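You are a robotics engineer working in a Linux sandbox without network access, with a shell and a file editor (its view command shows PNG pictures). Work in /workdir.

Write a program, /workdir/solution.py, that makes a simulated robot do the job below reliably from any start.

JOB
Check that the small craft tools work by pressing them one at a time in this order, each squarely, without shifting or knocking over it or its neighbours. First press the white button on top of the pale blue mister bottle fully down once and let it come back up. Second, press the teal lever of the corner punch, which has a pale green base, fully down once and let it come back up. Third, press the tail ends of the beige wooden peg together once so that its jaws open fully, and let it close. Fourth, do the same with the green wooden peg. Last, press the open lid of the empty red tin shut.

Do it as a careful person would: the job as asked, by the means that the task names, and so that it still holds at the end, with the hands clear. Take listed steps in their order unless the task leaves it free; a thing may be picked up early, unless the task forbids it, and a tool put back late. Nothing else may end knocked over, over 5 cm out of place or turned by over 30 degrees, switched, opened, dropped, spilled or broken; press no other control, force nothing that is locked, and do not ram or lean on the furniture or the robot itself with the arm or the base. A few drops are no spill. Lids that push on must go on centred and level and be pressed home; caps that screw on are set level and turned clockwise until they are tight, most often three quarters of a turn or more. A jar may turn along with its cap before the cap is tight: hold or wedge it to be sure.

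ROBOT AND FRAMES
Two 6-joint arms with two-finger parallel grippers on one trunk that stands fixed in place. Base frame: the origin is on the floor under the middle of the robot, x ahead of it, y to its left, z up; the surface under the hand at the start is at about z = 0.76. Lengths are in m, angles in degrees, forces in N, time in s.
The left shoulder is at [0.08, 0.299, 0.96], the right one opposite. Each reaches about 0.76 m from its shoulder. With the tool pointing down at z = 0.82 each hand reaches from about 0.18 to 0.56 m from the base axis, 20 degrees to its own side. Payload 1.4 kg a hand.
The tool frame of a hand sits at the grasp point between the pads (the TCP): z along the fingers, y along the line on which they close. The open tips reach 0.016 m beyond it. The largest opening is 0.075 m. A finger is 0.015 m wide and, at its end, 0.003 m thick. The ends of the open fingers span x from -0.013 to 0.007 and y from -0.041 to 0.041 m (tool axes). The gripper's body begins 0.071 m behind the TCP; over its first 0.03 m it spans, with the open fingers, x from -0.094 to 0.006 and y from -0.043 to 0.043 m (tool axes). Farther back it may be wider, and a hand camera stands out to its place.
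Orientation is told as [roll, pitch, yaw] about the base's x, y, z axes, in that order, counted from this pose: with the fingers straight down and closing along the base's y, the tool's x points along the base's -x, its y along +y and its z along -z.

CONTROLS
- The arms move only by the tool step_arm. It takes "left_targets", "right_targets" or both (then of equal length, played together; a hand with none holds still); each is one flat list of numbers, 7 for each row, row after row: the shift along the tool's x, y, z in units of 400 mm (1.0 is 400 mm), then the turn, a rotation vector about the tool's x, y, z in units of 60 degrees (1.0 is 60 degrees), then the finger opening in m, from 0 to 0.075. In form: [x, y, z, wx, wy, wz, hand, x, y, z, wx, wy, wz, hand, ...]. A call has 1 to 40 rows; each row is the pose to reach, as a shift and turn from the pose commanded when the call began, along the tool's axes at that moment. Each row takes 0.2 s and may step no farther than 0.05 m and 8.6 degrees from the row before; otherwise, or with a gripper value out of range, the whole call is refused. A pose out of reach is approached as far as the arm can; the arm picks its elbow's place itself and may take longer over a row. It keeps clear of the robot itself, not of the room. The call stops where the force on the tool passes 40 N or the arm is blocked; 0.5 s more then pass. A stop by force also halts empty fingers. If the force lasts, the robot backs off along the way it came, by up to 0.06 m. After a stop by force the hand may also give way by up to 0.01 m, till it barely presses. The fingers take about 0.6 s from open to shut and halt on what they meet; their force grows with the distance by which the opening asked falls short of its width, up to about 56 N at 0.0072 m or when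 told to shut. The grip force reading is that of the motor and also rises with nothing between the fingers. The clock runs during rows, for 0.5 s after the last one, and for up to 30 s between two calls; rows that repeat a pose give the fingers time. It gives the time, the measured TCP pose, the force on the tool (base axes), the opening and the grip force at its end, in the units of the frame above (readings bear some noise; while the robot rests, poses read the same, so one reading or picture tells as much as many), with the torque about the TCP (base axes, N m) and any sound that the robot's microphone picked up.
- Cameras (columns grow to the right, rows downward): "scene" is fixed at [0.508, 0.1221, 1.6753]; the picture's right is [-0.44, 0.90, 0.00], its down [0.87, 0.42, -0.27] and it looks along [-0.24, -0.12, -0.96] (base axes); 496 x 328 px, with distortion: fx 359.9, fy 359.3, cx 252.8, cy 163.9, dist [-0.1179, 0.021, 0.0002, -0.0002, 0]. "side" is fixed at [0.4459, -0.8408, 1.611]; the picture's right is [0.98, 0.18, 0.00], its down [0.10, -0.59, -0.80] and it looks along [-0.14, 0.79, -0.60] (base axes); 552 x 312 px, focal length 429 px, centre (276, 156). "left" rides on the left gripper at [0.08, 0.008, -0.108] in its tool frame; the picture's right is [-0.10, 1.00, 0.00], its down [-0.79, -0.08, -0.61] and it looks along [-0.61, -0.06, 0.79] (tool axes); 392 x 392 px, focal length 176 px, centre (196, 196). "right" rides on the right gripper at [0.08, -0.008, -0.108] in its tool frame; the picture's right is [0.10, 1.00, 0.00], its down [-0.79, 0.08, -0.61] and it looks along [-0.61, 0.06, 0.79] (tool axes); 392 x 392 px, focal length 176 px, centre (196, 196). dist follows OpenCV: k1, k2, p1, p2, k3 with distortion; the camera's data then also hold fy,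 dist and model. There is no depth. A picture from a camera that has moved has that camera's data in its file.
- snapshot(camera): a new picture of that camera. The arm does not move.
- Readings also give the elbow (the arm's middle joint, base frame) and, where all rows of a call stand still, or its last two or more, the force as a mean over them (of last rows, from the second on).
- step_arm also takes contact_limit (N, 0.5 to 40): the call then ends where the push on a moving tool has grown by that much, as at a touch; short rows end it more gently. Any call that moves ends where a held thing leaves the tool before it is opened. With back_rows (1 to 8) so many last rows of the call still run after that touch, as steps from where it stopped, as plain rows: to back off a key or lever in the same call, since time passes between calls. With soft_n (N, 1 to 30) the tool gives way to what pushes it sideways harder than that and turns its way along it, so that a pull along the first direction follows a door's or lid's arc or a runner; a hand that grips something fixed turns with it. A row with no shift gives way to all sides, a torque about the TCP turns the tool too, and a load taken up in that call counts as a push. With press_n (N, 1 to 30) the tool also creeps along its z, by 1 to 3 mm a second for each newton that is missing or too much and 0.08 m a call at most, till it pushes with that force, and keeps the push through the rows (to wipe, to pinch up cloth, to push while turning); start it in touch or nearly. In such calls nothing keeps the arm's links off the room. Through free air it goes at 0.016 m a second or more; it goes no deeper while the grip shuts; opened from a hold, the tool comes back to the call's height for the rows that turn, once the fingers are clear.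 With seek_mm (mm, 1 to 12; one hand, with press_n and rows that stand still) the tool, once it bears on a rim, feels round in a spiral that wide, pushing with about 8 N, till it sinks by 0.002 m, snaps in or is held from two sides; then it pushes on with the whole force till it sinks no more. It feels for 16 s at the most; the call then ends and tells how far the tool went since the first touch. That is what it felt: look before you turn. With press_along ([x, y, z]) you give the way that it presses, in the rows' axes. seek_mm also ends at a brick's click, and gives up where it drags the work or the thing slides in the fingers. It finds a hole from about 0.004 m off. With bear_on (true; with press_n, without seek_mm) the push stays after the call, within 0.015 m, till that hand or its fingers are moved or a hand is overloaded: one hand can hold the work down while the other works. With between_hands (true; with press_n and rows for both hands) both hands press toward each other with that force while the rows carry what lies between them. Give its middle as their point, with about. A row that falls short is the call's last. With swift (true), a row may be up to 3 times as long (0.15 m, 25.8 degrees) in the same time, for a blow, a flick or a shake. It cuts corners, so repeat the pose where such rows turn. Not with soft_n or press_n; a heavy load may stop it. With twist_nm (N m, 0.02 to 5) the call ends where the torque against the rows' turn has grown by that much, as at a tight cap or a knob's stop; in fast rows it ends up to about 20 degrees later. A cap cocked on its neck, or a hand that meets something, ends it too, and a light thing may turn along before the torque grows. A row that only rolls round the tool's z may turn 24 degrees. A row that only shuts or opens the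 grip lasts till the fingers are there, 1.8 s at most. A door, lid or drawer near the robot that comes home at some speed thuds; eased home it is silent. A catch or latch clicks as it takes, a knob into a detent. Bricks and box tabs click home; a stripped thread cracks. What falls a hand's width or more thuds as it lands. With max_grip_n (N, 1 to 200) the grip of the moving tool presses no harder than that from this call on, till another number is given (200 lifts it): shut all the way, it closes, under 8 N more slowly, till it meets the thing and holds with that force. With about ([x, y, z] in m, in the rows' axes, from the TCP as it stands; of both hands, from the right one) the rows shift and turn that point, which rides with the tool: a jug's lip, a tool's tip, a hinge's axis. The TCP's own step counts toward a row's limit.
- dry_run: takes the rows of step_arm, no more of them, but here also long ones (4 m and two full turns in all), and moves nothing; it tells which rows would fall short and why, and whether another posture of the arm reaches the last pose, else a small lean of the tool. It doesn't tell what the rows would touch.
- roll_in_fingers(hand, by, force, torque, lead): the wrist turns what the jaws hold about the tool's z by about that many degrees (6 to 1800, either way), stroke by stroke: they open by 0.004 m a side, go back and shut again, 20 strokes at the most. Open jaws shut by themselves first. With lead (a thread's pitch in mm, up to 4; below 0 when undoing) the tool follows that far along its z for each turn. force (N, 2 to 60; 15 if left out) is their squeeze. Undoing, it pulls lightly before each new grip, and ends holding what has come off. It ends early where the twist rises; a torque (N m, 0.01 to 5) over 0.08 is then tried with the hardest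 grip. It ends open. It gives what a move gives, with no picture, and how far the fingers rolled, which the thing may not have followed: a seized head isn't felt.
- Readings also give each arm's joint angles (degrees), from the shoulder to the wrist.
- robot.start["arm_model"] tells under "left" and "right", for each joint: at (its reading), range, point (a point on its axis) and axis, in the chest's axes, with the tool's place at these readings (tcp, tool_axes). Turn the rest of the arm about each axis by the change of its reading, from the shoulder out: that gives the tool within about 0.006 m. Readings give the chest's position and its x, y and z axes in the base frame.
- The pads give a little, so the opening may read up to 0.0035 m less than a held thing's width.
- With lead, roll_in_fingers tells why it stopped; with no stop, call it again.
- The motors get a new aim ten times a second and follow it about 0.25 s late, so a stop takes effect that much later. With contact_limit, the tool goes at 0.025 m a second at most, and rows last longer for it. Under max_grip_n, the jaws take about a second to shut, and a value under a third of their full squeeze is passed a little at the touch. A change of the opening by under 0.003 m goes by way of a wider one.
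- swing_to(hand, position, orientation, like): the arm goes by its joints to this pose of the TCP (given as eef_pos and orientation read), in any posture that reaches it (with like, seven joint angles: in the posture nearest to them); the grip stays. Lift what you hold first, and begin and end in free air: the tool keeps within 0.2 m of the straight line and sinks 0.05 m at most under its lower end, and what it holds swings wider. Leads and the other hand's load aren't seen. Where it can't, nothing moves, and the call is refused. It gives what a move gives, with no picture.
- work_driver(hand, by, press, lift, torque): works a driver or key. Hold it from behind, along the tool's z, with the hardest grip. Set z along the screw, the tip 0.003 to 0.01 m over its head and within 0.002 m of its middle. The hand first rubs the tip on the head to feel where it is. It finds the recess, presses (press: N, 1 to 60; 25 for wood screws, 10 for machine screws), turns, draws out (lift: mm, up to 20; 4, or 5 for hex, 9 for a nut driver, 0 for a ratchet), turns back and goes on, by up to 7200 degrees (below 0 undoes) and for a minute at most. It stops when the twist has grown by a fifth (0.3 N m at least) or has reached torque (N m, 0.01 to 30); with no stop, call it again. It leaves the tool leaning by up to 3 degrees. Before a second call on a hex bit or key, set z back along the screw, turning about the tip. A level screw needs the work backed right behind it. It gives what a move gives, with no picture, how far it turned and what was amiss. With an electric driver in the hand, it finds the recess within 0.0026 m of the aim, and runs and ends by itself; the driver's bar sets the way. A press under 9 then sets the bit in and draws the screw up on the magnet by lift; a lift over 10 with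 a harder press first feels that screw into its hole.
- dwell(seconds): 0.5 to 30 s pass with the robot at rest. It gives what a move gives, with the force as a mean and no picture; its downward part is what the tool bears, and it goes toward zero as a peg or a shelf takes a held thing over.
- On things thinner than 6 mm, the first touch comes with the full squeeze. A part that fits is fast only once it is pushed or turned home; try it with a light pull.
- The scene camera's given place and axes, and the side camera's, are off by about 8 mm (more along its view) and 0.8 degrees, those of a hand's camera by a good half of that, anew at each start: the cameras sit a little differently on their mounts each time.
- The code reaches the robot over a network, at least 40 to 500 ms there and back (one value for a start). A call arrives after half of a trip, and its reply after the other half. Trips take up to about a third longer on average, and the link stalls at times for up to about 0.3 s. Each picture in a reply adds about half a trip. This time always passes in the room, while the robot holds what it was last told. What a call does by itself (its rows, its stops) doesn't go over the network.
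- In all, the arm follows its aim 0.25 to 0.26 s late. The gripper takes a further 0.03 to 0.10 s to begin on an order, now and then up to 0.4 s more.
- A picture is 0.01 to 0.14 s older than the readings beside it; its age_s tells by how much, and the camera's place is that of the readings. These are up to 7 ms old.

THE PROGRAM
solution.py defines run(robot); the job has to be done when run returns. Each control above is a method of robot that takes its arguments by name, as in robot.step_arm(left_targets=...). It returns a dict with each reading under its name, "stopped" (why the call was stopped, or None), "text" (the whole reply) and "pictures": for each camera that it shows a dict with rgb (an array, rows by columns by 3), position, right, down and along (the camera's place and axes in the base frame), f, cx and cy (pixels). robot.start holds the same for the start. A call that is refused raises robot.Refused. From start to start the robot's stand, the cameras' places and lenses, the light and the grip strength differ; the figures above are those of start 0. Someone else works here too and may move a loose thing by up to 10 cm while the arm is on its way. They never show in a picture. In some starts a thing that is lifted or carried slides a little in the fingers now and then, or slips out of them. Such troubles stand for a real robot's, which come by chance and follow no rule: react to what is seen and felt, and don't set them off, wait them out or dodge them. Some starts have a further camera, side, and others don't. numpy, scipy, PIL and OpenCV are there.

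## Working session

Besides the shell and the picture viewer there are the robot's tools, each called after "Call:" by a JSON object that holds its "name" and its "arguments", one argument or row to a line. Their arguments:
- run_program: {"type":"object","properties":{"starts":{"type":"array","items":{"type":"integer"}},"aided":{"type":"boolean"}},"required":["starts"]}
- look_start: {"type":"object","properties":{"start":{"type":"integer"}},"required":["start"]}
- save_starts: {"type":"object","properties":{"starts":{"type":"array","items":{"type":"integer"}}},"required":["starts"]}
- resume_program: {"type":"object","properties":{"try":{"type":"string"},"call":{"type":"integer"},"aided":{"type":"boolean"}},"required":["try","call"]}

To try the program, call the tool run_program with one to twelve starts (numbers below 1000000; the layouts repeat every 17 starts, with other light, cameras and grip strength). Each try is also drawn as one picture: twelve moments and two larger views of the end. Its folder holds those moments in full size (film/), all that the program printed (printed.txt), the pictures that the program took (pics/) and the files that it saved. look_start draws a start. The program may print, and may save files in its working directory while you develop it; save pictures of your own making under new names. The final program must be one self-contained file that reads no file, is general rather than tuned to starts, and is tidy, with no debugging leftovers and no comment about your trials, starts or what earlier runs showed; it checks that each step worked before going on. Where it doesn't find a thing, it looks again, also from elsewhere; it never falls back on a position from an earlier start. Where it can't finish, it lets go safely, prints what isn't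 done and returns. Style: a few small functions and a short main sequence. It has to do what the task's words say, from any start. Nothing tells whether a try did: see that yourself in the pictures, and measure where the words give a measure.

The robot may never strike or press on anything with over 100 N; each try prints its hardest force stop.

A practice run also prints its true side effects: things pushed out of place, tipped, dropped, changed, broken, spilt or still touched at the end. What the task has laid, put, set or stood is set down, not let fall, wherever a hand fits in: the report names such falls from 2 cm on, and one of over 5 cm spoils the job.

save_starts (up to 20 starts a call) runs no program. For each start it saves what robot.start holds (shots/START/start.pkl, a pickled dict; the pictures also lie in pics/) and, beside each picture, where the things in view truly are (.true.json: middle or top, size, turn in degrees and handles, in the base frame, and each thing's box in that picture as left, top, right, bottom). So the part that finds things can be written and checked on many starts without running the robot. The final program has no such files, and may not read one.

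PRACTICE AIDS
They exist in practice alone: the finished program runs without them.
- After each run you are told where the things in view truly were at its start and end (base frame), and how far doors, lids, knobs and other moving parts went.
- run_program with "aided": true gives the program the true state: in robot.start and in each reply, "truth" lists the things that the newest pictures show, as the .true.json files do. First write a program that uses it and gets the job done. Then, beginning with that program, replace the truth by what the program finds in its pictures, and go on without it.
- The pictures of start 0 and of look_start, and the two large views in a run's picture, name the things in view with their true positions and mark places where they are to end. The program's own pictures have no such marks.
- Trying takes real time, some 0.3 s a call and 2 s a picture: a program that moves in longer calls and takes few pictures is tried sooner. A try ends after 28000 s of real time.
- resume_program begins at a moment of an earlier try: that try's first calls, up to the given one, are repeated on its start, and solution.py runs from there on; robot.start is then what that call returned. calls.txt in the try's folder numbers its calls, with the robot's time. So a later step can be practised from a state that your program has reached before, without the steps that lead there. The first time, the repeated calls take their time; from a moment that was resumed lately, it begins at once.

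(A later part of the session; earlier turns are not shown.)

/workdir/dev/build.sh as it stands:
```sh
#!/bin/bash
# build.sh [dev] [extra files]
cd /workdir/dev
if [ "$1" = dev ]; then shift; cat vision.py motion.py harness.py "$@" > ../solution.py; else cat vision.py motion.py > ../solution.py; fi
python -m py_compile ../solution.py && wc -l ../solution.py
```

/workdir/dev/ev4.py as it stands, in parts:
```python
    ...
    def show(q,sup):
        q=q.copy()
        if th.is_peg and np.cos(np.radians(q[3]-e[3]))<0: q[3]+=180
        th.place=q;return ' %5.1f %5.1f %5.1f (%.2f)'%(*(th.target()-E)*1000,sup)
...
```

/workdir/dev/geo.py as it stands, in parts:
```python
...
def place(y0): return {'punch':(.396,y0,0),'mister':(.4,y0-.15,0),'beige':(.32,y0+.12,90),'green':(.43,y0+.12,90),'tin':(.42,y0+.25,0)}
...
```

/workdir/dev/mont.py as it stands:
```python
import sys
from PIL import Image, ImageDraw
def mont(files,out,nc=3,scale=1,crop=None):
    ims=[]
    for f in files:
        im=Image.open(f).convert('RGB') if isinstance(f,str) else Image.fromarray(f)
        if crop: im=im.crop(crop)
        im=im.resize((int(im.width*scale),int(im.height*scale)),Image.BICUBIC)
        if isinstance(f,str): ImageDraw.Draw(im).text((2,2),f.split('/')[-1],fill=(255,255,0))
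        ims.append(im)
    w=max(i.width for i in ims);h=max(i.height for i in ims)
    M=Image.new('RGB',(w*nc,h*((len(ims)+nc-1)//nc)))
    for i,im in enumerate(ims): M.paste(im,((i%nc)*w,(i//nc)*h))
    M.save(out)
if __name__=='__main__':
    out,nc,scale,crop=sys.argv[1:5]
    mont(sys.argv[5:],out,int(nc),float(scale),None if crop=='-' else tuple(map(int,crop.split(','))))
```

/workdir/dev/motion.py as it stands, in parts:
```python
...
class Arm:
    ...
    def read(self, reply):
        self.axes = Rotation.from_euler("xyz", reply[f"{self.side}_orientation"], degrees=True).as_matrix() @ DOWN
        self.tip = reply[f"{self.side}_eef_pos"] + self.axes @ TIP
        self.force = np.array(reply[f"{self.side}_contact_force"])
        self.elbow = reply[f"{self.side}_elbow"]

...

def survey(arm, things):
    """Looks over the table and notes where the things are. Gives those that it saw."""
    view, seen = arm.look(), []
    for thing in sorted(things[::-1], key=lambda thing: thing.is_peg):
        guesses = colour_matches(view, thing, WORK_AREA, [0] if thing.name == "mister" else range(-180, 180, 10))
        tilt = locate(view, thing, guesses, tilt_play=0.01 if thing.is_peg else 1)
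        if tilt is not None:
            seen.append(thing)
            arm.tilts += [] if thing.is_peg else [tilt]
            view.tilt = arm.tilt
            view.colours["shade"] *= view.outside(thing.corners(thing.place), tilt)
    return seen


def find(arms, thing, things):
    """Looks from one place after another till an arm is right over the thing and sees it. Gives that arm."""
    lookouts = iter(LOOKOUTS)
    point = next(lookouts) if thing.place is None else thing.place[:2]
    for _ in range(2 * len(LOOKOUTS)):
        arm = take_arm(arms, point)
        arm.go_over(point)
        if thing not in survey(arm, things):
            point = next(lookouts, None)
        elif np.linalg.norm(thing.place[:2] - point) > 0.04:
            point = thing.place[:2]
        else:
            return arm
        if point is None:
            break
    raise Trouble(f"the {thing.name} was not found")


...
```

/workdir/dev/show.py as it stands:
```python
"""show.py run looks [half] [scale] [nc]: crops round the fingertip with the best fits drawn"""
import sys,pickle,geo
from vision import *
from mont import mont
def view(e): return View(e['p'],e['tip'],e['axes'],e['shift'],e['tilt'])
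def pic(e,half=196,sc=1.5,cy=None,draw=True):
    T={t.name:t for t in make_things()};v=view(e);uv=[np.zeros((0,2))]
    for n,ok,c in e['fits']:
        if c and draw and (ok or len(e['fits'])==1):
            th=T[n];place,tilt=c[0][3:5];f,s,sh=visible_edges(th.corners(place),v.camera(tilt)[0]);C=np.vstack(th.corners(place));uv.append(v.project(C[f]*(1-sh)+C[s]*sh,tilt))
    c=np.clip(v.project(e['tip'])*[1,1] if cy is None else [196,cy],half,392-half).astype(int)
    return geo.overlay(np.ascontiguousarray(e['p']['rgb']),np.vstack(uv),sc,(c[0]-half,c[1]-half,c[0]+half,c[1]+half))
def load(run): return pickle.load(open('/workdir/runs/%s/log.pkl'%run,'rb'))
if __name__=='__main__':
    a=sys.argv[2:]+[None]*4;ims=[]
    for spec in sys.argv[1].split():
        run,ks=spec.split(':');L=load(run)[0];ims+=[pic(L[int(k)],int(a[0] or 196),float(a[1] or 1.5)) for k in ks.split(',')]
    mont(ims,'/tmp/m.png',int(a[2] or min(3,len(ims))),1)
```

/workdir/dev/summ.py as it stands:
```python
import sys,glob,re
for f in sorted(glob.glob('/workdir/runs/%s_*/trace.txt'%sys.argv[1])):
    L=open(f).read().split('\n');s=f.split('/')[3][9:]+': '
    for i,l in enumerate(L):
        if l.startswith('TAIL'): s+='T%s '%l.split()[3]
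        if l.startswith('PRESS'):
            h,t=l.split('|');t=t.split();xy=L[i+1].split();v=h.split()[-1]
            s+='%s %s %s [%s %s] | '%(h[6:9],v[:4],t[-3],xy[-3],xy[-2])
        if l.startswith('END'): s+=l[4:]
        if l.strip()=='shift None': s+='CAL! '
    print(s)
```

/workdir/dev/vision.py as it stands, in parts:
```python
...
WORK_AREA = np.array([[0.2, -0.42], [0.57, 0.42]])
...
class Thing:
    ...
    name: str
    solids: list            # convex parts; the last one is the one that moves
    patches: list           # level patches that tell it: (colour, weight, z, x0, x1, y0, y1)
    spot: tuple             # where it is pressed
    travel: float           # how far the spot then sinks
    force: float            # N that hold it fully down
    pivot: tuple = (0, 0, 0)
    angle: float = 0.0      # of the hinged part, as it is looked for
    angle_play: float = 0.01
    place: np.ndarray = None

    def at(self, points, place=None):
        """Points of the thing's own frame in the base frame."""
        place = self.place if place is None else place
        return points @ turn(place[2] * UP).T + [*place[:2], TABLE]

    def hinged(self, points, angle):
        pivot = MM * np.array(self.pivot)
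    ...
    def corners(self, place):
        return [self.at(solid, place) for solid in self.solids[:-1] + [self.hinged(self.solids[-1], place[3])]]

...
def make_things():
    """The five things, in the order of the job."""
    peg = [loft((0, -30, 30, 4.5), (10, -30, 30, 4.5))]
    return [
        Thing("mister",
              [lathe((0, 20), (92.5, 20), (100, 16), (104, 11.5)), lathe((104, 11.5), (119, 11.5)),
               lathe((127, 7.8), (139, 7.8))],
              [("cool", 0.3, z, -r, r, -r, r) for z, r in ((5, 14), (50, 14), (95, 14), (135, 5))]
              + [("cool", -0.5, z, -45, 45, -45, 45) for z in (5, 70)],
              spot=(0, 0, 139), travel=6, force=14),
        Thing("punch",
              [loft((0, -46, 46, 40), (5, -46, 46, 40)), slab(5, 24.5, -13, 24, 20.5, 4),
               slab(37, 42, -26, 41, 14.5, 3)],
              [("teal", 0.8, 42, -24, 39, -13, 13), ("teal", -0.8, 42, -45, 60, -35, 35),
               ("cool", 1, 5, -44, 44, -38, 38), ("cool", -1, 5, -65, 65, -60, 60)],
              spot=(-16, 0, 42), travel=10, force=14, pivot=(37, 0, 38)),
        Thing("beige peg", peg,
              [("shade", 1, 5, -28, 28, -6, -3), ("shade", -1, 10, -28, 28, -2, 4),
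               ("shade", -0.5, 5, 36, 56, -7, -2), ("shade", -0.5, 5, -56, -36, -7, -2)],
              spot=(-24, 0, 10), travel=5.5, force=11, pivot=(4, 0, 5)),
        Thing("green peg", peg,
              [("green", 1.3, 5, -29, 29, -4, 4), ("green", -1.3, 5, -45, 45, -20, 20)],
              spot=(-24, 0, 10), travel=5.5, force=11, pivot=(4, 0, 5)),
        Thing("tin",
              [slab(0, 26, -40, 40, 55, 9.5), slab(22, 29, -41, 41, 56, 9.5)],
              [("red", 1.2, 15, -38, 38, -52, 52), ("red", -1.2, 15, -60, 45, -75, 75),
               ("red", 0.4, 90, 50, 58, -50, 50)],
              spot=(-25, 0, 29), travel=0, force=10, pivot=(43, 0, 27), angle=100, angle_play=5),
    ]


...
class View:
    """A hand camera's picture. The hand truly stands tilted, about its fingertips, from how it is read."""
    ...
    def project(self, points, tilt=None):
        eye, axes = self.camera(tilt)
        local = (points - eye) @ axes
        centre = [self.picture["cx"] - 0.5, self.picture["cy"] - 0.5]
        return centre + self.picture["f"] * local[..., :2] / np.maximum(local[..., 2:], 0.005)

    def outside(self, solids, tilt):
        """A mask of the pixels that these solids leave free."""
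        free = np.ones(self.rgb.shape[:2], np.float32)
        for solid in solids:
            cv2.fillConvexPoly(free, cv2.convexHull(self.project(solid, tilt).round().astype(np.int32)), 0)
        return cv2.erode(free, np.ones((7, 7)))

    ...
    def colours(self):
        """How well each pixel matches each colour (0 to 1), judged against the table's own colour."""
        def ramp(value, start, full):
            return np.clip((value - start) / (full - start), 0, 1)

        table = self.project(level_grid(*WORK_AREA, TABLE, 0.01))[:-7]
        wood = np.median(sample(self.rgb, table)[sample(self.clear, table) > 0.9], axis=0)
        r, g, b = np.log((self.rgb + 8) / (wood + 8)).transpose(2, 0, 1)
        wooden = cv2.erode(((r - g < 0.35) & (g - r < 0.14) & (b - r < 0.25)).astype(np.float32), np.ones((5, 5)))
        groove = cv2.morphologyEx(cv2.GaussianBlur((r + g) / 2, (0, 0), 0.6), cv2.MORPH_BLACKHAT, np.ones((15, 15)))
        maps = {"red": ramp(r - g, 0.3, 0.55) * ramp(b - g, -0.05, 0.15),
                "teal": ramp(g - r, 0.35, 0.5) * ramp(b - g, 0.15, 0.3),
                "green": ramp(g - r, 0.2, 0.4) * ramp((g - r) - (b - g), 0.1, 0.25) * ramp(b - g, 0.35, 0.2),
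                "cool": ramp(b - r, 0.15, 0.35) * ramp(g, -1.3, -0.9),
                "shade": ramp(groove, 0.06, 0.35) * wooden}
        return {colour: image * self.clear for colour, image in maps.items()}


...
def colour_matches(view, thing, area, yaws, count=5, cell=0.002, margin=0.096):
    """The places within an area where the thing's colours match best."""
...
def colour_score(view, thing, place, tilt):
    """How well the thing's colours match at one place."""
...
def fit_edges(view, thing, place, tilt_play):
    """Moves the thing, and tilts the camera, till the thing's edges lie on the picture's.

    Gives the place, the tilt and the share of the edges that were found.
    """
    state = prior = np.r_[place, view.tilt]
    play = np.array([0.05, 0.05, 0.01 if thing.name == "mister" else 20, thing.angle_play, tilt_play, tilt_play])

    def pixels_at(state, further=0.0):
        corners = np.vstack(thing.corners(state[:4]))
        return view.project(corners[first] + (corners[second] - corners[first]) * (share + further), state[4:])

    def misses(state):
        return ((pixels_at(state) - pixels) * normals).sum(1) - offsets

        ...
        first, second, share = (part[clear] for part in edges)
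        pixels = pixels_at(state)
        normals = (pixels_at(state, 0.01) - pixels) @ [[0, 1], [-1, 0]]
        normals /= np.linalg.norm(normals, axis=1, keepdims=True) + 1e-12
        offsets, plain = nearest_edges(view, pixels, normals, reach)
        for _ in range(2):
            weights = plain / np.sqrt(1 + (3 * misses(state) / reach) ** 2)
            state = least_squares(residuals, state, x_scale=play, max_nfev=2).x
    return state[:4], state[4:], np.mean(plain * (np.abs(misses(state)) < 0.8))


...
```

Call:
{"name": "run_program", "arguments": {
  "starts": [200,201,202,203,204,205]
}}

```text
start 200: the program ran to its end; ended at 206 s after 177 calls; force stops 0; side effects: none; picture: runs/011_start200/film.png
truly, at the start (base frame, m): mister button middle [0.4, -0.2, 0.893], slid to -0.0 (shut 0.0, open 0.006); corner punch lever middle [0.404, -0.05, 0.799], turned to -0.0 degrees (shut 0.0, open 11.0); beige clip jaw middle [0.32, 0.075, 0.768], turned to -0.0 degrees (shut 0.0, open 12.0); green clip jaw middle [0.43, 0.075, 0.768], turned to -0.0 degrees (shut 0.0, open 12.0); clip tin lid middle [0.471, 0.2, 0.829], turned to 100.0 degrees (shut 0.0, open 115.0); beige wooden clip middle [0.32, 0.07, 0.762], turned -90.0 degrees; clip tin middle [0.42, 0.2, 0.773], turned -90.0 degrees; green wooden clip middle [0.43, 0.07, 0.762], turned -90.0 degrees; water mister middle [0.4, -0.2, 0.82], turned -90.0 degrees; corner punch middle [0.396, -0.05, 0.781], turned -90.0 degrees; cream card base middle [0.575, -0.555, 0.76], turned -88.0 degrees; long copper strip middle [0.624, 0.188, 0.765], turned 100.0 degrees; white background panel middle [0.615, -0.4, 0.76], turned -92.0 degrees; black card panel middle [0.587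, -0.003, 0.765], turned -94.0 degrees; copper spacer panel middle [0.587, -0.005, 0.766], turned -93.0 degrees
truly, at the end (base frame, m): mister button middle [0.4, -0.2, 0.893], slid to -0.0 (shut 0.0, open 0.006); corner punch lever middle [0.404, -0.05, 0.799], turned to -0.0 degrees (shut 0.0, open 11.0); beige clip jaw middle [0.317, 0.073, 0.768], turned to -0.0 degrees (shut 0.0, open 12.0); green clip jaw middle [0.428, 0.072, 0.768], turned to -0.0 degrees (shut 0.0, open 12.0); clip tin lid middle [0.471, 0.2, 0.829], turned to 100.0 degrees (shut 0.0, open 115.0); water mister middle [0.4, -0.2, 0.82], turned -90.0 degrees; clip tin middle [0.42, 0.2, 0.773], turned -90.0 degrees; cream card base middle [0.575, -0.555, 0.76], turned -88.0 degrees; white background panel middle [0.615, -0.4, 0.76], turned -92.0 degrees; beige wooden clip middle [0.317, 0.068, 0.762], turned -90.0 degrees; ruler middle [0.515, 0.72, 0.761], turned -89.0 degrees
truly, parts that move: mister button slides from 0 (shut) to 6 (open) mm: -0 at the start, -0 to 6 on the way, -0 at the end; corner punch lever turns from 0 (shut) to 11 (open) degrees: -0 at the start, -0 to 11 on the way, -0 at the end; beige clip jaw turns from 0 (shut) to 12 (open) degrees: -0 at the start, -0 to 11.5 on the way, -0 at the end; green clip jaw turns from 0 (shut) to 12 (open) degrees: -0 at the start, -0 to 11.5 on the way, -0 at the end; clip tin lid turns from 0 (shut) to 115 (open) degrees: 100 at the start, 100 to 100 on the way, 100 at the end
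Not done: tin (the left arm does not reach).

start 201: the program ran to its end; ended at 316 s after 200 calls; force stops 0; side effects: none; picture: runs/011_start201/film.png
truly, at the start (base frame, m): mister button middle [0.4, -0.2, 0.893], slid to -0.0 (shut 0.0, open 0.006); corner punch lever middle [0.404, -0.05, 0.799], turned to -0.0 degrees (shut 0.0, open 11.0); beige clip jaw middle [0.32, 0.075, 0.768], turned to -0.0 degrees (shut 0.0, open 12.0); green clip jaw middle [0.43, 0.075, 0.768], turned to -0.0 degrees (shut 0.0, open 12.0); clip tin lid middle [0.471, 0.2, 0.829], turned to 100.0 degrees (shut 0.0, open 115.0); clip tin middle [0.42, 0.2, 0.773], turned -90.0 degrees; beige wooden clip middle [0.32, 0.07, 0.762], turned -90.0 degrees; green wooden clip middle [0.43, 0.07, 0.762], turned -90.0 degrees; water mister middle [0.4, -0.2, 0.82], turned -90.0 degrees; corner punch middle [0.396, -0.05, 0.781], turned -90.0 degrees; long copper strip middle [0.624, 0.188, 0.765], turned 100.0 degrees; short copper strip middle [0.63, 0.212, 0.766], turned 68.0 degrees; black card panel middle [0.587, -0.003, 0.765], turned -94.0 degrees; cream card base middle [0.575, -0.555, 0.76], turned -88.0 degrees; copper spacer panel middle [0.587, -0.005, 0.766], turned -93.0 degrees; white background panel middle [0.615, -0.4, 0.76], turned -92.0 degrees
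truly, at the end (base frame, m): mister button middle [0.399, -0.2, 0.893], slid to -0.0 (shut 0.0, open 0.006); corner punch lever middle [0.404, -0.05, 0.799], turned to -0.0 degrees (shut 0.0, open 11.0); beige clip jaw middle [0.319, 0.071, 0.768], turned to -0.0 degrees (shut 0.0, open 12.0); green clip jaw middle [0.429, 0.071, 0.768], turned to -0.0 degrees (shut 0.0, open 12.0); clip tin lid middle [0.419, 0.2, 0.788], turned to -0.0 degrees (shut 0.0, open 115.0); water mister middle [0.399, -0.2, 0.82], turned -90.0 degrees; clip tin middle [0.419, 0.2, 0.773], turned -90.0 degrees; cream card base middle [0.575, -0.555, 0.76], turned -88.0 degrees; white background panel middle [0.615, -0.4, 0.76], turned -92.0 degrees; ruler middle [0.515, 0.72, 0.761], turned -89.0 degrees; beige wooden clip middle [0.319, 0.067, 0.762], turned -90.0 degrees
truly, parts that move: mister button slides from 0 (shut) to 6 (open) mm: -0 at the start, -0 to 6 on the way, -0 at the end; corner punch lever turns from 0 (shut) to 11 (open) degrees: -0 at the start, -0 to 11 on the way, -0 at the end; beige clip jaw turns from 0 (shut) to 12 (open) degrees: -0 at the start, -0 to 11.5 on the way, -0 at the end; green clip jaw turns from 0 (shut) to 12 (open) degrees: -0 at the start, -0 to 11.5 on the way, -0 at the end; clip tin lid turns from 0 (shut) to 115 (open) degrees: 100 at the start, -0 to 100 on the way, -0 at the end

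start 202: the program ran to its end; ended at 243 s after 195 calls; force stops 0; side effects: none; picture: runs/011_start202/film.png
truly, at the start (base frame, m): mister button middle [0.4, -0.2, 0.893], slid to -0.0 (shut 0.0, open 0.006); corner punch lever middle [0.404, -0.05, 0.799], turned to -0.0 degrees (shut 0.0, open 11.0); beige clip jaw middle [0.32, 0.075, 0.768], turned to -0.0 degrees (shut 0.0, open 12.0); green clip jaw middle [0.43, 0.075, 0.768], turned to -0.0 degrees (shut 0.0, open 12.0); clip tin lid middle [0.471, 0.2, 0.829], turned to 100.0 degrees (shut 0.0, open 115.0); clip tin middle [0.42, 0.2, 0.773], turned -90.0 degrees; beige wooden clip middle [0.32, 0.07, 0.762], turned -90.0 degrees; green wooden clip middle [0.43, 0.07, 0.762], turned -90.0 degrees; water mister middle [0.4, -0.2, 0.82], turned -90.0 degrees; corner punch middle [0.396, -0.05, 0.781], turned -90.0 degrees; cream card base middle [0.575, -0.555, 0.76], turned -88.0 degrees; black card panel middle [0.587, -0.003, 0.765], turned -94.0 degrees; white background panel middle [0.615, -0.4, 0.76], turned -92.0 degrees; copper spacer panel middle [0.587, -0.005, 0.766], turned -93.0 degrees
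truly, at the end (base frame, m): mister button middle [0.4, -0.2, 0.893], slid to -0.0 (shut 0.0, open 0.006); corner punch lever middle [0.404, -0.05, 0.799], turned to -0.0 degrees (shut 0.0, open 11.0); beige clip jaw middle [0.317, 0.073, 0.768], turned to -0.0 degrees (shut 0.0, open 12.0); green clip jaw middle [0.429, 0.072, 0.768], turned to -0.0 degrees (shut 0.0, open 12.0); clip tin lid middle [0.419, 0.2, 0.788], turned to -0.0 degrees (shut 0.0, open 115.0); water mister middle [0.4, -0.2, 0.82], turned -90.0 degrees; clip tin middle [0.419, 0.2, 0.773], turned -90.0 degrees; cream card base middle [0.575, -0.555, 0.76], turned -88.0 degrees; white background panel middle [0.615, -0.4, 0.76], turned -92.0 degrees; ruler middle [0.515, 0.72, 0.761], turned -89.0 degrees; beige wooden clip middle [0.317, 0.068, 0.762], turned -90.0 degrees
truly, parts that move: mister button slides from 0 (shut) to 6 (open) mm: -0 at the start, -0 to 6 on the way, -0 at the end; corner punch lever turns from 0 (shut) to 11 (open) degrees: -0 at the start, -0 to 11 on the way, -0 at the end; beige clip jaw turns from 0 (shut) to 12 (open) degrees: -0 at the start, -0 to 11.5 on the way, -0 at the end; green clip jaw turns from 0 (shut) to 12 (open) degrees: -0 at the start, -0 to 11.5 on the way, -0 at the end; clip tin lid turns from 0 (shut) to 115 (open) degrees: 100 at the start, -0 to 100 on the way, -0 at the end

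start 203: the program ran to its end; ended at 252 s after 195 calls; force stops 0; side effects: none; picture: runs/011_start203/film.png
truly, at the start (base frame, m): mister button middle [0.4, -0.2, 0.893], slid to -0.0 (shut 0.0, open 0.006); corner punch lever middle [0.404, -0.05, 0.799], turned to -0.0 degrees (shut 0.0, open 11.0); beige clip jaw middle [0.32, 0.075, 0.768], turned to -0.0 degrees (shut 0.0, open 12.0); green clip jaw middle [0.43, 0.075, 0.768], turned to -0.0 degrees (shut 0.0, open 12.0); clip tin lid middle [0.471, 0.2, 0.829], turned to 100.0 degrees (shut 0.0, open 115.0); clip tin middle [0.42, 0.2, 0.773], turned -90.0 degrees; corner punch middle [0.396, -0.05, 0.781], turned -90.0 degrees; water mister middle [0.4, -0.2, 0.82], turned -90.0 degrees; beige wooden clip middle [0.32, 0.07, 0.762], turned -90.0 degrees; green wooden clip middle [0.43, 0.07, 0.762], turned -90.0 degrees; long copper strip middle [0.624, 0.188, 0.765], turned 100.0 degrees; short copper strip middle [0.63, 0.212, 0.766], turned 68.0 degrees; copper spacer panel middle [0.587, -0.005, 0.766], turned -93.0 degrees; black card panel middle [0.587, -0.003, 0.765], turned -94.0 degrees; copper art deco frame middle [0.596, -0.104, 0.765], turned -95.0 degrees
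truly, at the end (base frame, m): mister button middle [0.4, -0.2, 0.893], slid to -0.0 (shut 0.0, open 0.006); corner punch lever middle [0.404, -0.05, 0.799], turned to -0.0 degrees (shut 0.0, open 11.0); beige clip jaw middle [0.318, 0.073, 0.768], turned to -0.0 degrees (shut 0.0, open 12.0); green clip jaw middle [0.429, 0.071, 0.768], turned to -0.0 degrees (shut 0.0, open 12.0); clip tin lid middle [0.419, 0.2, 0.788], turned to -0.0 degrees (shut 0.0, open 115.0); water mister middle [0.4, -0.2, 0.82], turned -90.0 degrees; clip tin middle [0.419, 0.2, 0.773], turned -90.0 degrees; cream card base middle [0.575, -0.555, 0.76], turned -88.0 degrees; ruler middle [0.515, 0.72, 0.761], turned -89.0 degrees; beige wooden clip middle [0.318, 0.068, 0.762], turned -90.0 degrees
truly, parts that move: mister button slides from 0 (shut) to 6 (open) mm: -0 at the start, -0 to 6 on the way, -0 at the end; corner punch lever turns from 0 (shut) to 11 (open) degrees: -0 at the start, -0 to 11 on the way, -0 at the end; beige clip jaw turns from 0 (shut) to 12 (open) degrees: -0 at the start, -0 to 11.5 on the way, -0 at the end; green clip jaw turns from 0 (shut) to 12 (open) degrees: -0 at the start, -0 to 11.5 on the way, -0 at the end; clip tin lid turns from 0 (shut) to 115 (open) degrees: 100 at the start, -0 to 100 on the way, -0 at the end

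start 204: the program ran to its end; ended at 249 s after 199 calls; force stops 0; side effects: none; picture: runs/011_start204/film.png
truly, at the start (base frame, m): mister button middle [0.4, -0.15, 0.893], slid to -0.0 (shut 0.0, open 0.006); corner punch lever middle [0.404, 0.0, 0.799], turned to -0.0 degrees (shut 0.0, open 11.0); beige clip jaw middle [0.32, 0.125, 0.768], turned to -0.0 degrees (shut 0.0, open 12.0); green clip jaw middle [0.43, 0.125, 0.768], turned to -0.0 degrees (shut 0.0, open 12.0); clip tin lid middle [0.471, 0.25, 0.829], turned to 100.0 degrees (shut 0.0, open 115.0); beige wooden clip middle [0.32, 0.12, 0.762], turned -90.0 degrees; clip tin middle [0.42, 0.25, 0.773], turned -90.0 degrees; green wooden clip middle [0.43, 0.12, 0.762], turned -90.0 degrees; water mister middle [0.4, -0.15, 0.82], turned -90.0 degrees; corner punch middle [0.396, 0.0, 0.781], turned -90.0 degrees; cream card base middle [0.575, -0.505, 0.76], turned -88.0 degrees; white background panel middle [0.615, -0.35, 0.76], turned -92.0 degrees; copper spacer panel middle [0.587, 0.045, 0.766], turned -93.0 degrees; black card panel middle [0.587, 0.047, 0.765], turned -94.0 degrees; long copper strip middle [0.624, 0.238, 0.765], turned 100.0 degrees
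truly, at the end (base frame, m): mister button middle [0.4, -0.15, 0.893], slid to -0.0 (shut 0.0, open 0.006); corner punch lever middle [0.404, 0.0, 0.799], turned to -0.0 degrees (shut 0.0, open 11.0); beige clip jaw middle [0.318, 0.123, 0.768], turned to -0.0 degrees (shut 0.0, open 12.0); green clip jaw middle [0.43, 0.124, 0.768], turned to -0.0 degrees (shut 0.0, open 12.0); clip tin lid middle [0.419, 0.25, 0.788], turned to -0.0 degrees (shut 0.0, open 115.0); clip tin middle [0.419, 0.25, 0.773], turned -90.0 degrees; water mister middle [0.4, -0.15, 0.82], turned -90.0 degrees; beige wooden clip middle [0.318, 0.118, 0.762], turned -90.0 degrees; cream card base middle [0.575, -0.505, 0.76], turned -88.0 degrees; green wooden clip middle [0.43, 0.119, 0.762], turned -90.0 degrees; white background panel middle [0.615, -0.35, 0.76], turned -92.0 degrees
truly, parts that move: mister button slides from 0 (shut) to 6 (open) mm: -0 at the start, -0 to 6 on the way, -0 at the end; corner punch lever turns from 0 (shut) to 11 (open) degrees: -0 at the start, -0 to 11 on the way, -0 at the end; beige clip jaw turns from 0 (shut) to 12 (open) degrees: -0 at the start, -0 to 11.5 on the way, -0 at the end; green clip jaw turns from 0 (shut) to 12 (open) degrees: -0 at the start, -0 to 11.5 on the way, -0 at the end; clip tin lid turns from 0 (shut) to 115 (open) degrees: 100 at the start, -0 to 100 on the way, -0 at the end

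start 205: the program ran to its end; ended at 447 s after 282 calls; force stops 0; side effects: none; picture: runs/011_start205/film.png
truly, at the start (base frame, m): mister button middle [0.4, -0.25, 0.893], slid to -0.0 (shut 0.0, open 0.006); corner punch lever middle [0.404, -0.1, 0.799], turned to -0.0 degrees (shut 0.0, open 11.0); beige clip jaw middle [0.32, 0.025, 0.768], turned to -0.0 degrees (shut 0.0, open 12.0); green clip jaw middle [0.43, 0.025, 0.768], turned to -0.0 degrees (shut 0.0, open 12.0); clip tin lid middle [0.471, 0.15, 0.829], turned to 100.0 degrees (shut 0.0, open 115.0); beige wooden clip middle [0.32, 0.02, 0.762], turned -90.0 degrees; corner punch middle [0.396, -0.1, 0.781], turned -90.0 degrees; clip tin middle [0.42, 0.15, 0.773], turned -90.0 degrees; water mister middle [0.4, -0.25, 0.82], turned -90.0 degrees; green wooden clip middle [0.43, 0.02, 0.762], turned -90.0 degrees; copper spacer panel middle [0.587, -0.055, 0.766], turned -93.0 degrees; black card panel middle [0.587, -0.053, 0.765], turned -94.0 degrees; long copper strip middle [0.624, 0.138, 0.765], turned 100.0 degrees; copper art deco frame middle [0.596, -0.154, 0.765], turned -95.0 degrees; short copper strip middle [0.63, 0.162, 0.766], turned 68.0 degrees
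truly, at the end (base frame, m): mister button middle [0.4, -0.25, 0.893], slid to -0.0 (shut 0.0, open 0.006); corner punch lever middle [0.404, -0.1, 0.799], turned to -0.0 degrees (shut 0.0, open 11.0); beige clip jaw middle [0.313, 0.02, 0.768], turned to -0.0 degrees (shut 0.0, open 12.0); green clip jaw middle [0.429, 0.022, 0.768], turned to -0.0 degrees (shut 0.0, open 12.0); clip tin lid middle [0.419, 0.15, 0.788], turned to -0.0 degrees (shut 0.0, open 115.0); water mister middle [0.4, -0.25, 0.82], turned -90.0 degrees; clip tin middle [0.419, 0.15, 0.773], turned -90.0 degrees; ruler middle [0.515, 0.67, 0.761], turned -89.0 degrees; cream card base middle [0.575, -0.605, 0.76], turned -88.0 degrees; white background panel middle [0.615, -0.45, 0.76], turned -92.0 degrees; corner punch middle [0.396, -0.1, 0.781], turned -90.0 degrees
truly, parts that move: mister button slides from 0 (shut) to 6 (open) mm: -0 at the start, -0 to 6 on the way, -0 at the end; corner punch lever turns from 0 (shut) to 11 (open) degrees: -0 at the start, -0 to 11 on the way, -0 at the end; beige clip jaw turns from 0 (shut) to 12 (open) degrees: -0 at the start, -0 to 11.5 on the way, -0 at the end; green clip jaw turns from 0 (shut) to 12 (open) degrees: -0 at the start, -0 to 11.5 on the way, -0 at the end; clip tin lid turns from 0 (shut) to 115 (open) degrees: 100 at the start, -0 to 100 on the way, -0 at the end; tweezer leg turns from 0 (shut) to 4 (open) degrees: -0 at the start, -0 to -0 on the way, -0 at the end
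```

```bash
cd /workdir/dev; python summ.py 011
```

```text
200: mis 7.49 -7.8/16 [-0,-0 2,1] | pun 9.68 -10.7/16 [0,-0 3,2] | T-0.39 bei 5.13 -6.6/14 [-2,-1 2,-5] | T-0.34 gre 5.27 -7.2/14 [-2,-1 1,-4] | cpu 29 looks 22 moves 119
201: mis 6.89 -5.4/17 [-1,-0 1,-1] | pun 9.58 -6.9/16 [-1,-1 1,2] | T-0.45 bei 7.24 -8.0/12 [-1,-1 -1,-4] | T0.77 gre 7.85 -7.9/13 [-1,-1 2,-5] | tin 0.75 -0.6/12 [-0,0 4,-1] | cpu 29 looks 23 moves 151
202: mis 7.06 -7.7/16 [-1,-0 2,1] | pun 10.3 -9.3/16 [-0,-0 2,3] | T-0.99 bei 4.30 -6.8/13 [-1,-1 1,-6] | T-0.39 gre 7.35 -6.6/12 [-1,-0 -1,-3] | tin 1.17 -0.9/12 [-0,0 5,-1] | cpu 29 looks 23 moves 145
203: mis 7.21 -6.8/17 [-0,0 2,1] | pun 10.8 -10.1/16 [-1,-1 3,4] | T-0.71 bei 5.78 -6.8/13 [-1,-1 0,-4] | T0.59 gre 7.62 -6.8/12 [-1,-1 2,-5] | tin 0.73 -0.6/11 [-1,1 6,-2] | cpu 29 looks 23 moves 147
204: mis 7.34 -7.6/16 [-1,-0 2,1] | pun 10.5 -9.0/16 [-1,0 2,-1] | T-0.79 bei 6.68 -6.3/13 [-1,-1 3,-5] | T-0.64 gre 7.28 -7.7/14 [-1,-0 4,-1] | tin 0.62 -1.1/13 [-1,-0 5,-1] | cpu 34 looks 24 moves 147
205: mis 7.48 -7.8/17 [-0,-0 2,0] | pun 10.8 -10.2/16 [-1,-1 2,2] | T-0.95 bei 1.69 -4.4/14 [-1,-0 1,-5] | T-0.85 bei 1.51 -4.2/13 [-2,-1 1,-3] | T-0.78 bei 4.48 -4.0/15 [-1,-1 1,-4] | T0.91 gre 5.16 -5.1/13 [-1,-1 4,-5] | tin 1.03 -0.3/12 [-1,0 2,-1] | cpu 44 looks 34 moves 208
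```

```bash
cd /workdir; grep -h -E "^PRESS (beige)" runs/011_start205/trace.txt runs/011_start202/trace.txt; grep -B2 -E "^PRESS (beige)" runs/011_start205/trace.txt | grep -v PRESS| cut -c1-150; tail -14 runs/011_start200/trace.txt | grep -E "look|tin" | cut -c1-200; tail -22 runs/011_start200/calls.txt | cut -c1-200 | sed -n '1,6p;18,22p'
```

```text
PRESS beige peg 1.6957149622003271 | 9.7/2 6.6/2 4.3/3 3.0/2 2.8/5 0.2/3 -0.1/5 -2.8/5 -2.8/6 -3.0/6 -3.2/7 -3.5/8 -3.6/11 -3.8/10 -4.0/11 -4.2/12 -4.3/13 -4.4/14 7.6/1 18.1/-2
PRESS beige peg 1.5123155794648255 | 9.9/2 6.7/2 4.2/2 3.0/2 1.0/4 0.6/4 -1.8/4 -2.6/5 -3.2/6 -3.3/6 -3.4/8 -3.5/9 -3.6/10 -3.8/10 -3.9/11 -4.0/12 -4.2/13 8.9/0 16.5/-1
PRESS beige peg 4.488435400738808 | 8.8/1 5.5/2 3.3/2 3.0/3 2.8/4 0.4/4 0.4/5 -1.3/6 -3.0/8 -3.1/6 -3.2/8 -3.4/10 -3.5/9 -3.7/11 -3.8/11 -3.9/12 -4.0/15 6.2/1 16.0/-2
PRESS beige peg 4.306499441354049 | 8.3/2 5.3/2 3.2/2 1.0/2 0.6/3 -0.9/4 -2.5/4 -3.9/6 -5.6/5 -5.8/6 -6.0/8 -6.3/9 -6.5/10 -6.8/11 -6.8/13 10.2/0 20.5/-3
look 17 look_closely<line_up left [ 0.3185 -0.0085  0.7814] ori [-2.5  0.9  1.4] tilt [ 2.2 -1.3]
    beige peg OK 0.86=0.86*1.00 @0.3175 0.0167 y-89 a-0 t2.2 -1.3 | 0.84=0.84*1.00 @0.3175 0.0148 y-89 a-0 t2.2 -1.3
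--
look 21 look_closely<line_up left [ 0.316  -0.0101  0.7828] ori [-2.7  0.7  1.7] tilt [ 2.2 -1.3]
    beige peg OK 0.85=0.85*1.00 @0.3149 0.0150 y-89 a0 t2.2 -1.3 | 0.85=0.85*1.00 @0.3149 0.0152 y-89 a0 t2.2 -1.3
--
look 25 look_closely<line_up left [ 0.3122 -0.0116  0.7804] ori [-2.5  0.6  1.2] tilt [ 2.3 -1.2]
    beige peg OK 0.75=0.76*0.99 @0.3117 0.0137 y-89 a-0 t2.3 -1.2 | 0.68=0.69*0.98 @0.3118 0.0124 y-88 a0 t2.3 -1.2
look 19 look_closely<line_up left [0.4289 0.0388 0.784 ] ori [-1.9 -1.1  2.6] tilt [1.6 0.2]
look 20 look_closely<try_tool left [0.4261 0.037  0.7911] ori [-1.7  0.6  2.6] tilt [1.6 0.2]
look 21 survey<find left [0.4205 0.2014 0.9366] ori [-1.  -9.7  0.5] tilt [1.6 0.2]
    tin OK 0.35=0.54*0.65 @0.4338 0.2001 y-178 a104 t1.5 -0.9 | 0.34=0.49*0.69 @0.5170 0.2060 y-172 a91 t0.4 0.4 | 0.28=0.33*0.85 @0.4239 0.1968 y5 a100 t0.6 -3.1
END cpu 29 looks 22 moves 119
156 193.1 s step_arm
157 193.1 s snapshot
158 193.2 s dry_run
159 195.4 s step_arm
160 195.5 s dry_run
161 197.9 s step_arm
173 203.0 s dry_run
174 203.1 s dry_run
175 203.1 s dry_run
176 203.2 s dry_run
177 205.8 s step_arm
```

```bash
cd /workdir/dev; cat > t.py <<'E'
from show import *
ims=[]
for run,k in(('011_start200',21),('011_start200',16),('011_start201',21)):
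    e=load(run)[0][k];v=view(e);th=make_things()[4]
    q,tilt,sup=fit_edges(v,th,np.array([.421,.198,0,100]),.3);print(e['by'],q,tilt,sup,colour_score(v,th,q,tilt))
    e['fits']=[('tin',True,[(0,0,0,q,tilt)])]
    c=v.project(th.at(np.array([.02,0,.04]),q)).clip(75,317)
    e['p']=dict(e['p'],rgb=(255*(e['p']['rgb']/255)**.6).astype(np.uint8))
    im=pic(e,196,3.01);ims.append(im[int((c[1]-75)*3):int((c[1]+75)*3),int((c[0]-75)*3):int((c[0]+75)*3)])
mont(ims,'/tmp/m.png',3,1)
E
python t.py
```

```text
survey<find [ 0.43  0.2   2.51 97.2 ] [ 1.55 -0.01] 0.6464435 0.8394199
survey<find [ 0.42  0.2   1.17 98.39] [ 2.38 -1.18] 0.5943018 0.7677426
survey<find [  0.42   0.2    1.32 101.71] [-2.78 -0.77] 0.79653203 0.87381124
```

View /tmp/m.png

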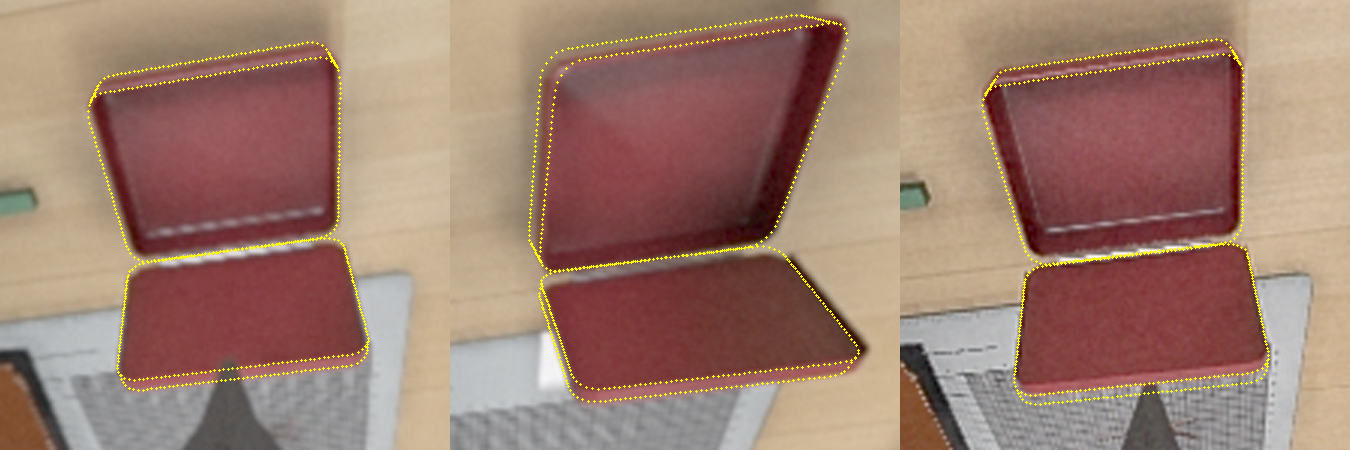

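```bash
cd /workdir/dev
cat > ev5.py <<'E'
"""replays every survey picture of the given runs; true / false scores"""
import sys,glob,pickle,os
os.environ['OMP_NUM_THREADS']='1'
exec(open('vision.py').read()+open('motion.py').read())
from multiprocessing import Pool
import geo
cv2.setNumThreads(1)
F=[];C=[];OUT=[];_f,_c,_l=fit_edges,colour_score,locate
def fit_edges(*a):
    F.append(_f(*a));return F[-1]
def colour_score(*a):
    C.append(_c(*a));return C[-1]
def locate(v,th,*a,**k):
    F.clear();C.clear();r=_l(v,th,*a,**k);OUT.append((th.name,r is not None,[(f[2]*c,f[2],c,f[0].copy(),f[1]) for f,c in zip(F,C)]));return r
class Fake(Arm):
    def __init__(s): s.tilts=[]
    def look(s): return View(s.e['p'],s.e['tip'],s.e['axes'],s.e['shift'],s.tilt)
def one(f):
    L=pickle.load(open(f,'rb'))[0];A=dict(left=Fake(),right=Fake());T=make_things();R=[]
    y0=round(([c for n,ok,c in L[2]['fits'] if n=='mister'][0][0][3][1]+.15)/.05)*.05;PL=geo.place(y0)
    for k,e in enumerate(L):
        if e['by'].endswith('shut_tin') and k>=len(L)-1 or (e['by']=='look_closely<shut_tin' and '010_' in f): break
        if not e['by'].startswith('survey'): continue
        a=A[e['side']];a.e=e;OUT.clear();survey(a,T)
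        for n,ok,c in OUT:
            pl=PL[n.split()[0]];per=180 if 'peg' in n else 360
            good=lambda q:np.linalg.norm(q[3][:2]-pl[:2])<.02+.12*np.linalg.norm(e['tip'][:2]-pl[:2]) and abs((q[3][2]-pl[2]+per/2)%per-per/2)<12
            R.append((n,f.split('/')[2]+':%d'%k,np.linalg.norm(e['tip'][:2]-pl[:2])<.095,ok,max([q[:3] for q in c if good(q)],default=(0,0,0)),max([(*q[:3],*q[3][:3]) for q in c if not good(q)],default=(0,)*6)))
    return R
if __name__=='__main__':
    R=sum(Pool(2).map(one,[f for a in sys.argv[1:] for f in sorted(glob.glob('../runs/%s*/log.pkl'%a))],1),[])
    for th in make_things():
        r=[x for x in R if x[0]==th.name];near=sorted([x for x in r if x[2]],key=lambda x:x[4][0]-x[5][0]);wrong=sorted([x for x in r if x[5][0]>x[4][0]],key=lambda x:-x[5][0])
        print('%-9s near n=%d true min %.2f med %.2f (edges min %.2f col min %.2f) least margin %.2f %s; seen %d/%d, wrongly %d'%(th.name,len(near),min(x[4][0] for x in near),np.median([x[4][0] for x in near]),min(x[4][1] for x in near),min(x[4][2] for x in near),near[0][4][0]-near[0][5][0],near[0][1],sum(x[3] for x in r),len(r),sum(x[3] for x in wrong)))
        for x in wrong[:2]: print('      false',x[1],'%.2f=%.2f*%.2f @%.2f %.2f %.0f'%x[5],'true %.2f'%x[4][0])
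E
time python ev5.py 010 011
python - <<'E'
s=open('vision.py').read()
s=s.replace('''              [("red", 1.2, 15, -38, 38, -52, 52), ("red", -1.2, 15, -60, 45, -75, 75),
               ("red", 0.4, 90, 50, 58, -50, 50)],''','''              [("red", 1.5, 20, -40, 40, -55, 55), ("red", -1.5, 20, -65, 40, -75, 75),
               ("red", 0.8, 85, 48, 54, -55, 55), ("red", -0.5, 85, 48, 54, -75, 75)],''')
s=s.replace('ramp(r - g, 0.3, 0.55) * ramp(b - g, -0.05, 0.15)','ramp(r - g, 0.15, 0.35) * ramp(b - g, -0.05, 0.1)')
s=s.replace('(np.abs(misses(state)) < 0.8)','(np.abs(misses(state)) < 1)')
s=s.replace('''    angle_play: float = 0.01
''','''    play: tuple = (20, 0.01)    # how freely a fit may change its yaw and that angle
''').replace('angle_play=5)','play=(20, 5))').replace('travel=6, force=14)','travel=6, force=14, play=(0.01, 0.01))')
s=s.replace('0.01 if thing.name == "mister" else 20, thing.angle_play,','*thing.play,')
open('vision.py','w').write(s)
s=open('motion.py').read()
a=s.index('def survey(');b=s.index('def find(')
s=s[:a]+'''def survey(arm, things):
    """Looks over the table, notes where the things are and how the hand is tilted. Gives those that it saw."""
    view, seen = arm.look(), []
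    for thing in sorted(things, key=lambda thing: thing.name == "beige peg"):
        tells_tilt = thing.name in ("mister", "punch") or (thing.name == "tin" and not arm.tilts)
        guesses = colour_matches(view, thing, WORK_AREA, [0] if thing.name == "mister" else range(-180, 180, 10))
        tilt = locate(view, thing, guesses, tilt_play=1 if tells_tilt else 0.1)
        if tilt is not None:
            seen.append(thing)
            view.colours["shade"] *= view.outside(thing.corners(thing.place), tilt)
            arm.tilts += [tilt] * tells_tilt
            view.tilt = arm.tilt
    return seen


'''+s[b:]
open('motion.py','w').write(s)
E
python ev5.py 010 011
```

```text
mister    near n=16 true min 0.63 med 0.72 (edges min 0.82 col min 0.72) least margin 0.45 011_start203:2; seen 42/53, wrongly 8
      false 010_start0:21 0.35=0.56*0.62 @0.52 0.16 0 true 0.00
      false 011_start205:32 0.35=0.57*0.61 @0.52 0.06 0 true 0.00
punch     near n=10 true min 0.64 med 0.84 (edges min 0.71 col min 0.90) least margin 0.18 011_start205:2; seen 52/53, wrongly 0
beige peg near n=11 true min 0.80 med 0.90 (edges min 0.84 col min 0.91) least margin 0.49 011_start205:14; seen 33/53, wrongly 1
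      false 011_start204:7 0.40=0.59*0.68 @0.38 0.25 -90 true 0.37
      false 010_start104:3 0.15=0.50*0.30 @0.48 -0.22 20 true 0.00
green peg near n=8 true min 1.03 med 1.05 (edges min 0.97 col min 1.04) least margin 0.94 010_start0:16; seen 53/53, wrongly 0
tin       near n=9 true min 0.28 med 0.63 (edges min 0.33 col min 0.69) least margin -0.07 011_start200:21; seen 39/53, wrongly 2
      false 011_start200:21 0.35=0.54*0.65 @0.43 0.20 -178 true 0.28
      false 010_start104:2 0.32=0.51*0.62 @0.51 0.23 -38 true 0.00
mister    near n=16 true min 0.60 med 0.74 (edges min 0.83 col min 0.72) least margin 0.39 011_start201:2; seen 44/53, wrongly 10
      false 010_start0:21 0.41=0.65*0.63 @0.52 0.16 0 true 0.00
      false 011_start205:27 0.39=0.76*0.52 @0.52 0.10 0 true 0.00
punch     near n=10 true min 0.73 med 0.88 (edges min 0.80 col min 0.90) least margin 0.14 011_start205:2; seen 53/53, wrongly 0
beige peg near n=11 true min 0.80 med 0.91 (edges min 0.84 col min 0.91) least margin 0.49 011_start205:14; seen 34/53, wrongly 1
      false 011_start204:7 0.37=0.63*0.59 @0.38 0.25 -89 true 0.37
      false 010_start104:3 0.15=0.50*0.29 @0.47 -0.22 21 true 0.00
green peg near n=8 true min 1.03 med 1.06 (edges min 0.99 col min 1.04) least margin 0.89 010_start0:16; seen 53/53, wrongly 0
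tin       near n=9 true min 0.57 med 0.81 (edges min 0.55 col min 0.88) least margin 0.11 011_start203:21; seen 40/53, wrongly 0
      false 011_start201:2 0.22=0.42*0.53 @0.45 0.20 -22 true 0.00
      false 011_start200:2 0.19=0.37*0.50 @0.40 0.16 -31 true 0.00
real	1m47.810s
user	3m21.710s
sys	0m1.410s
```

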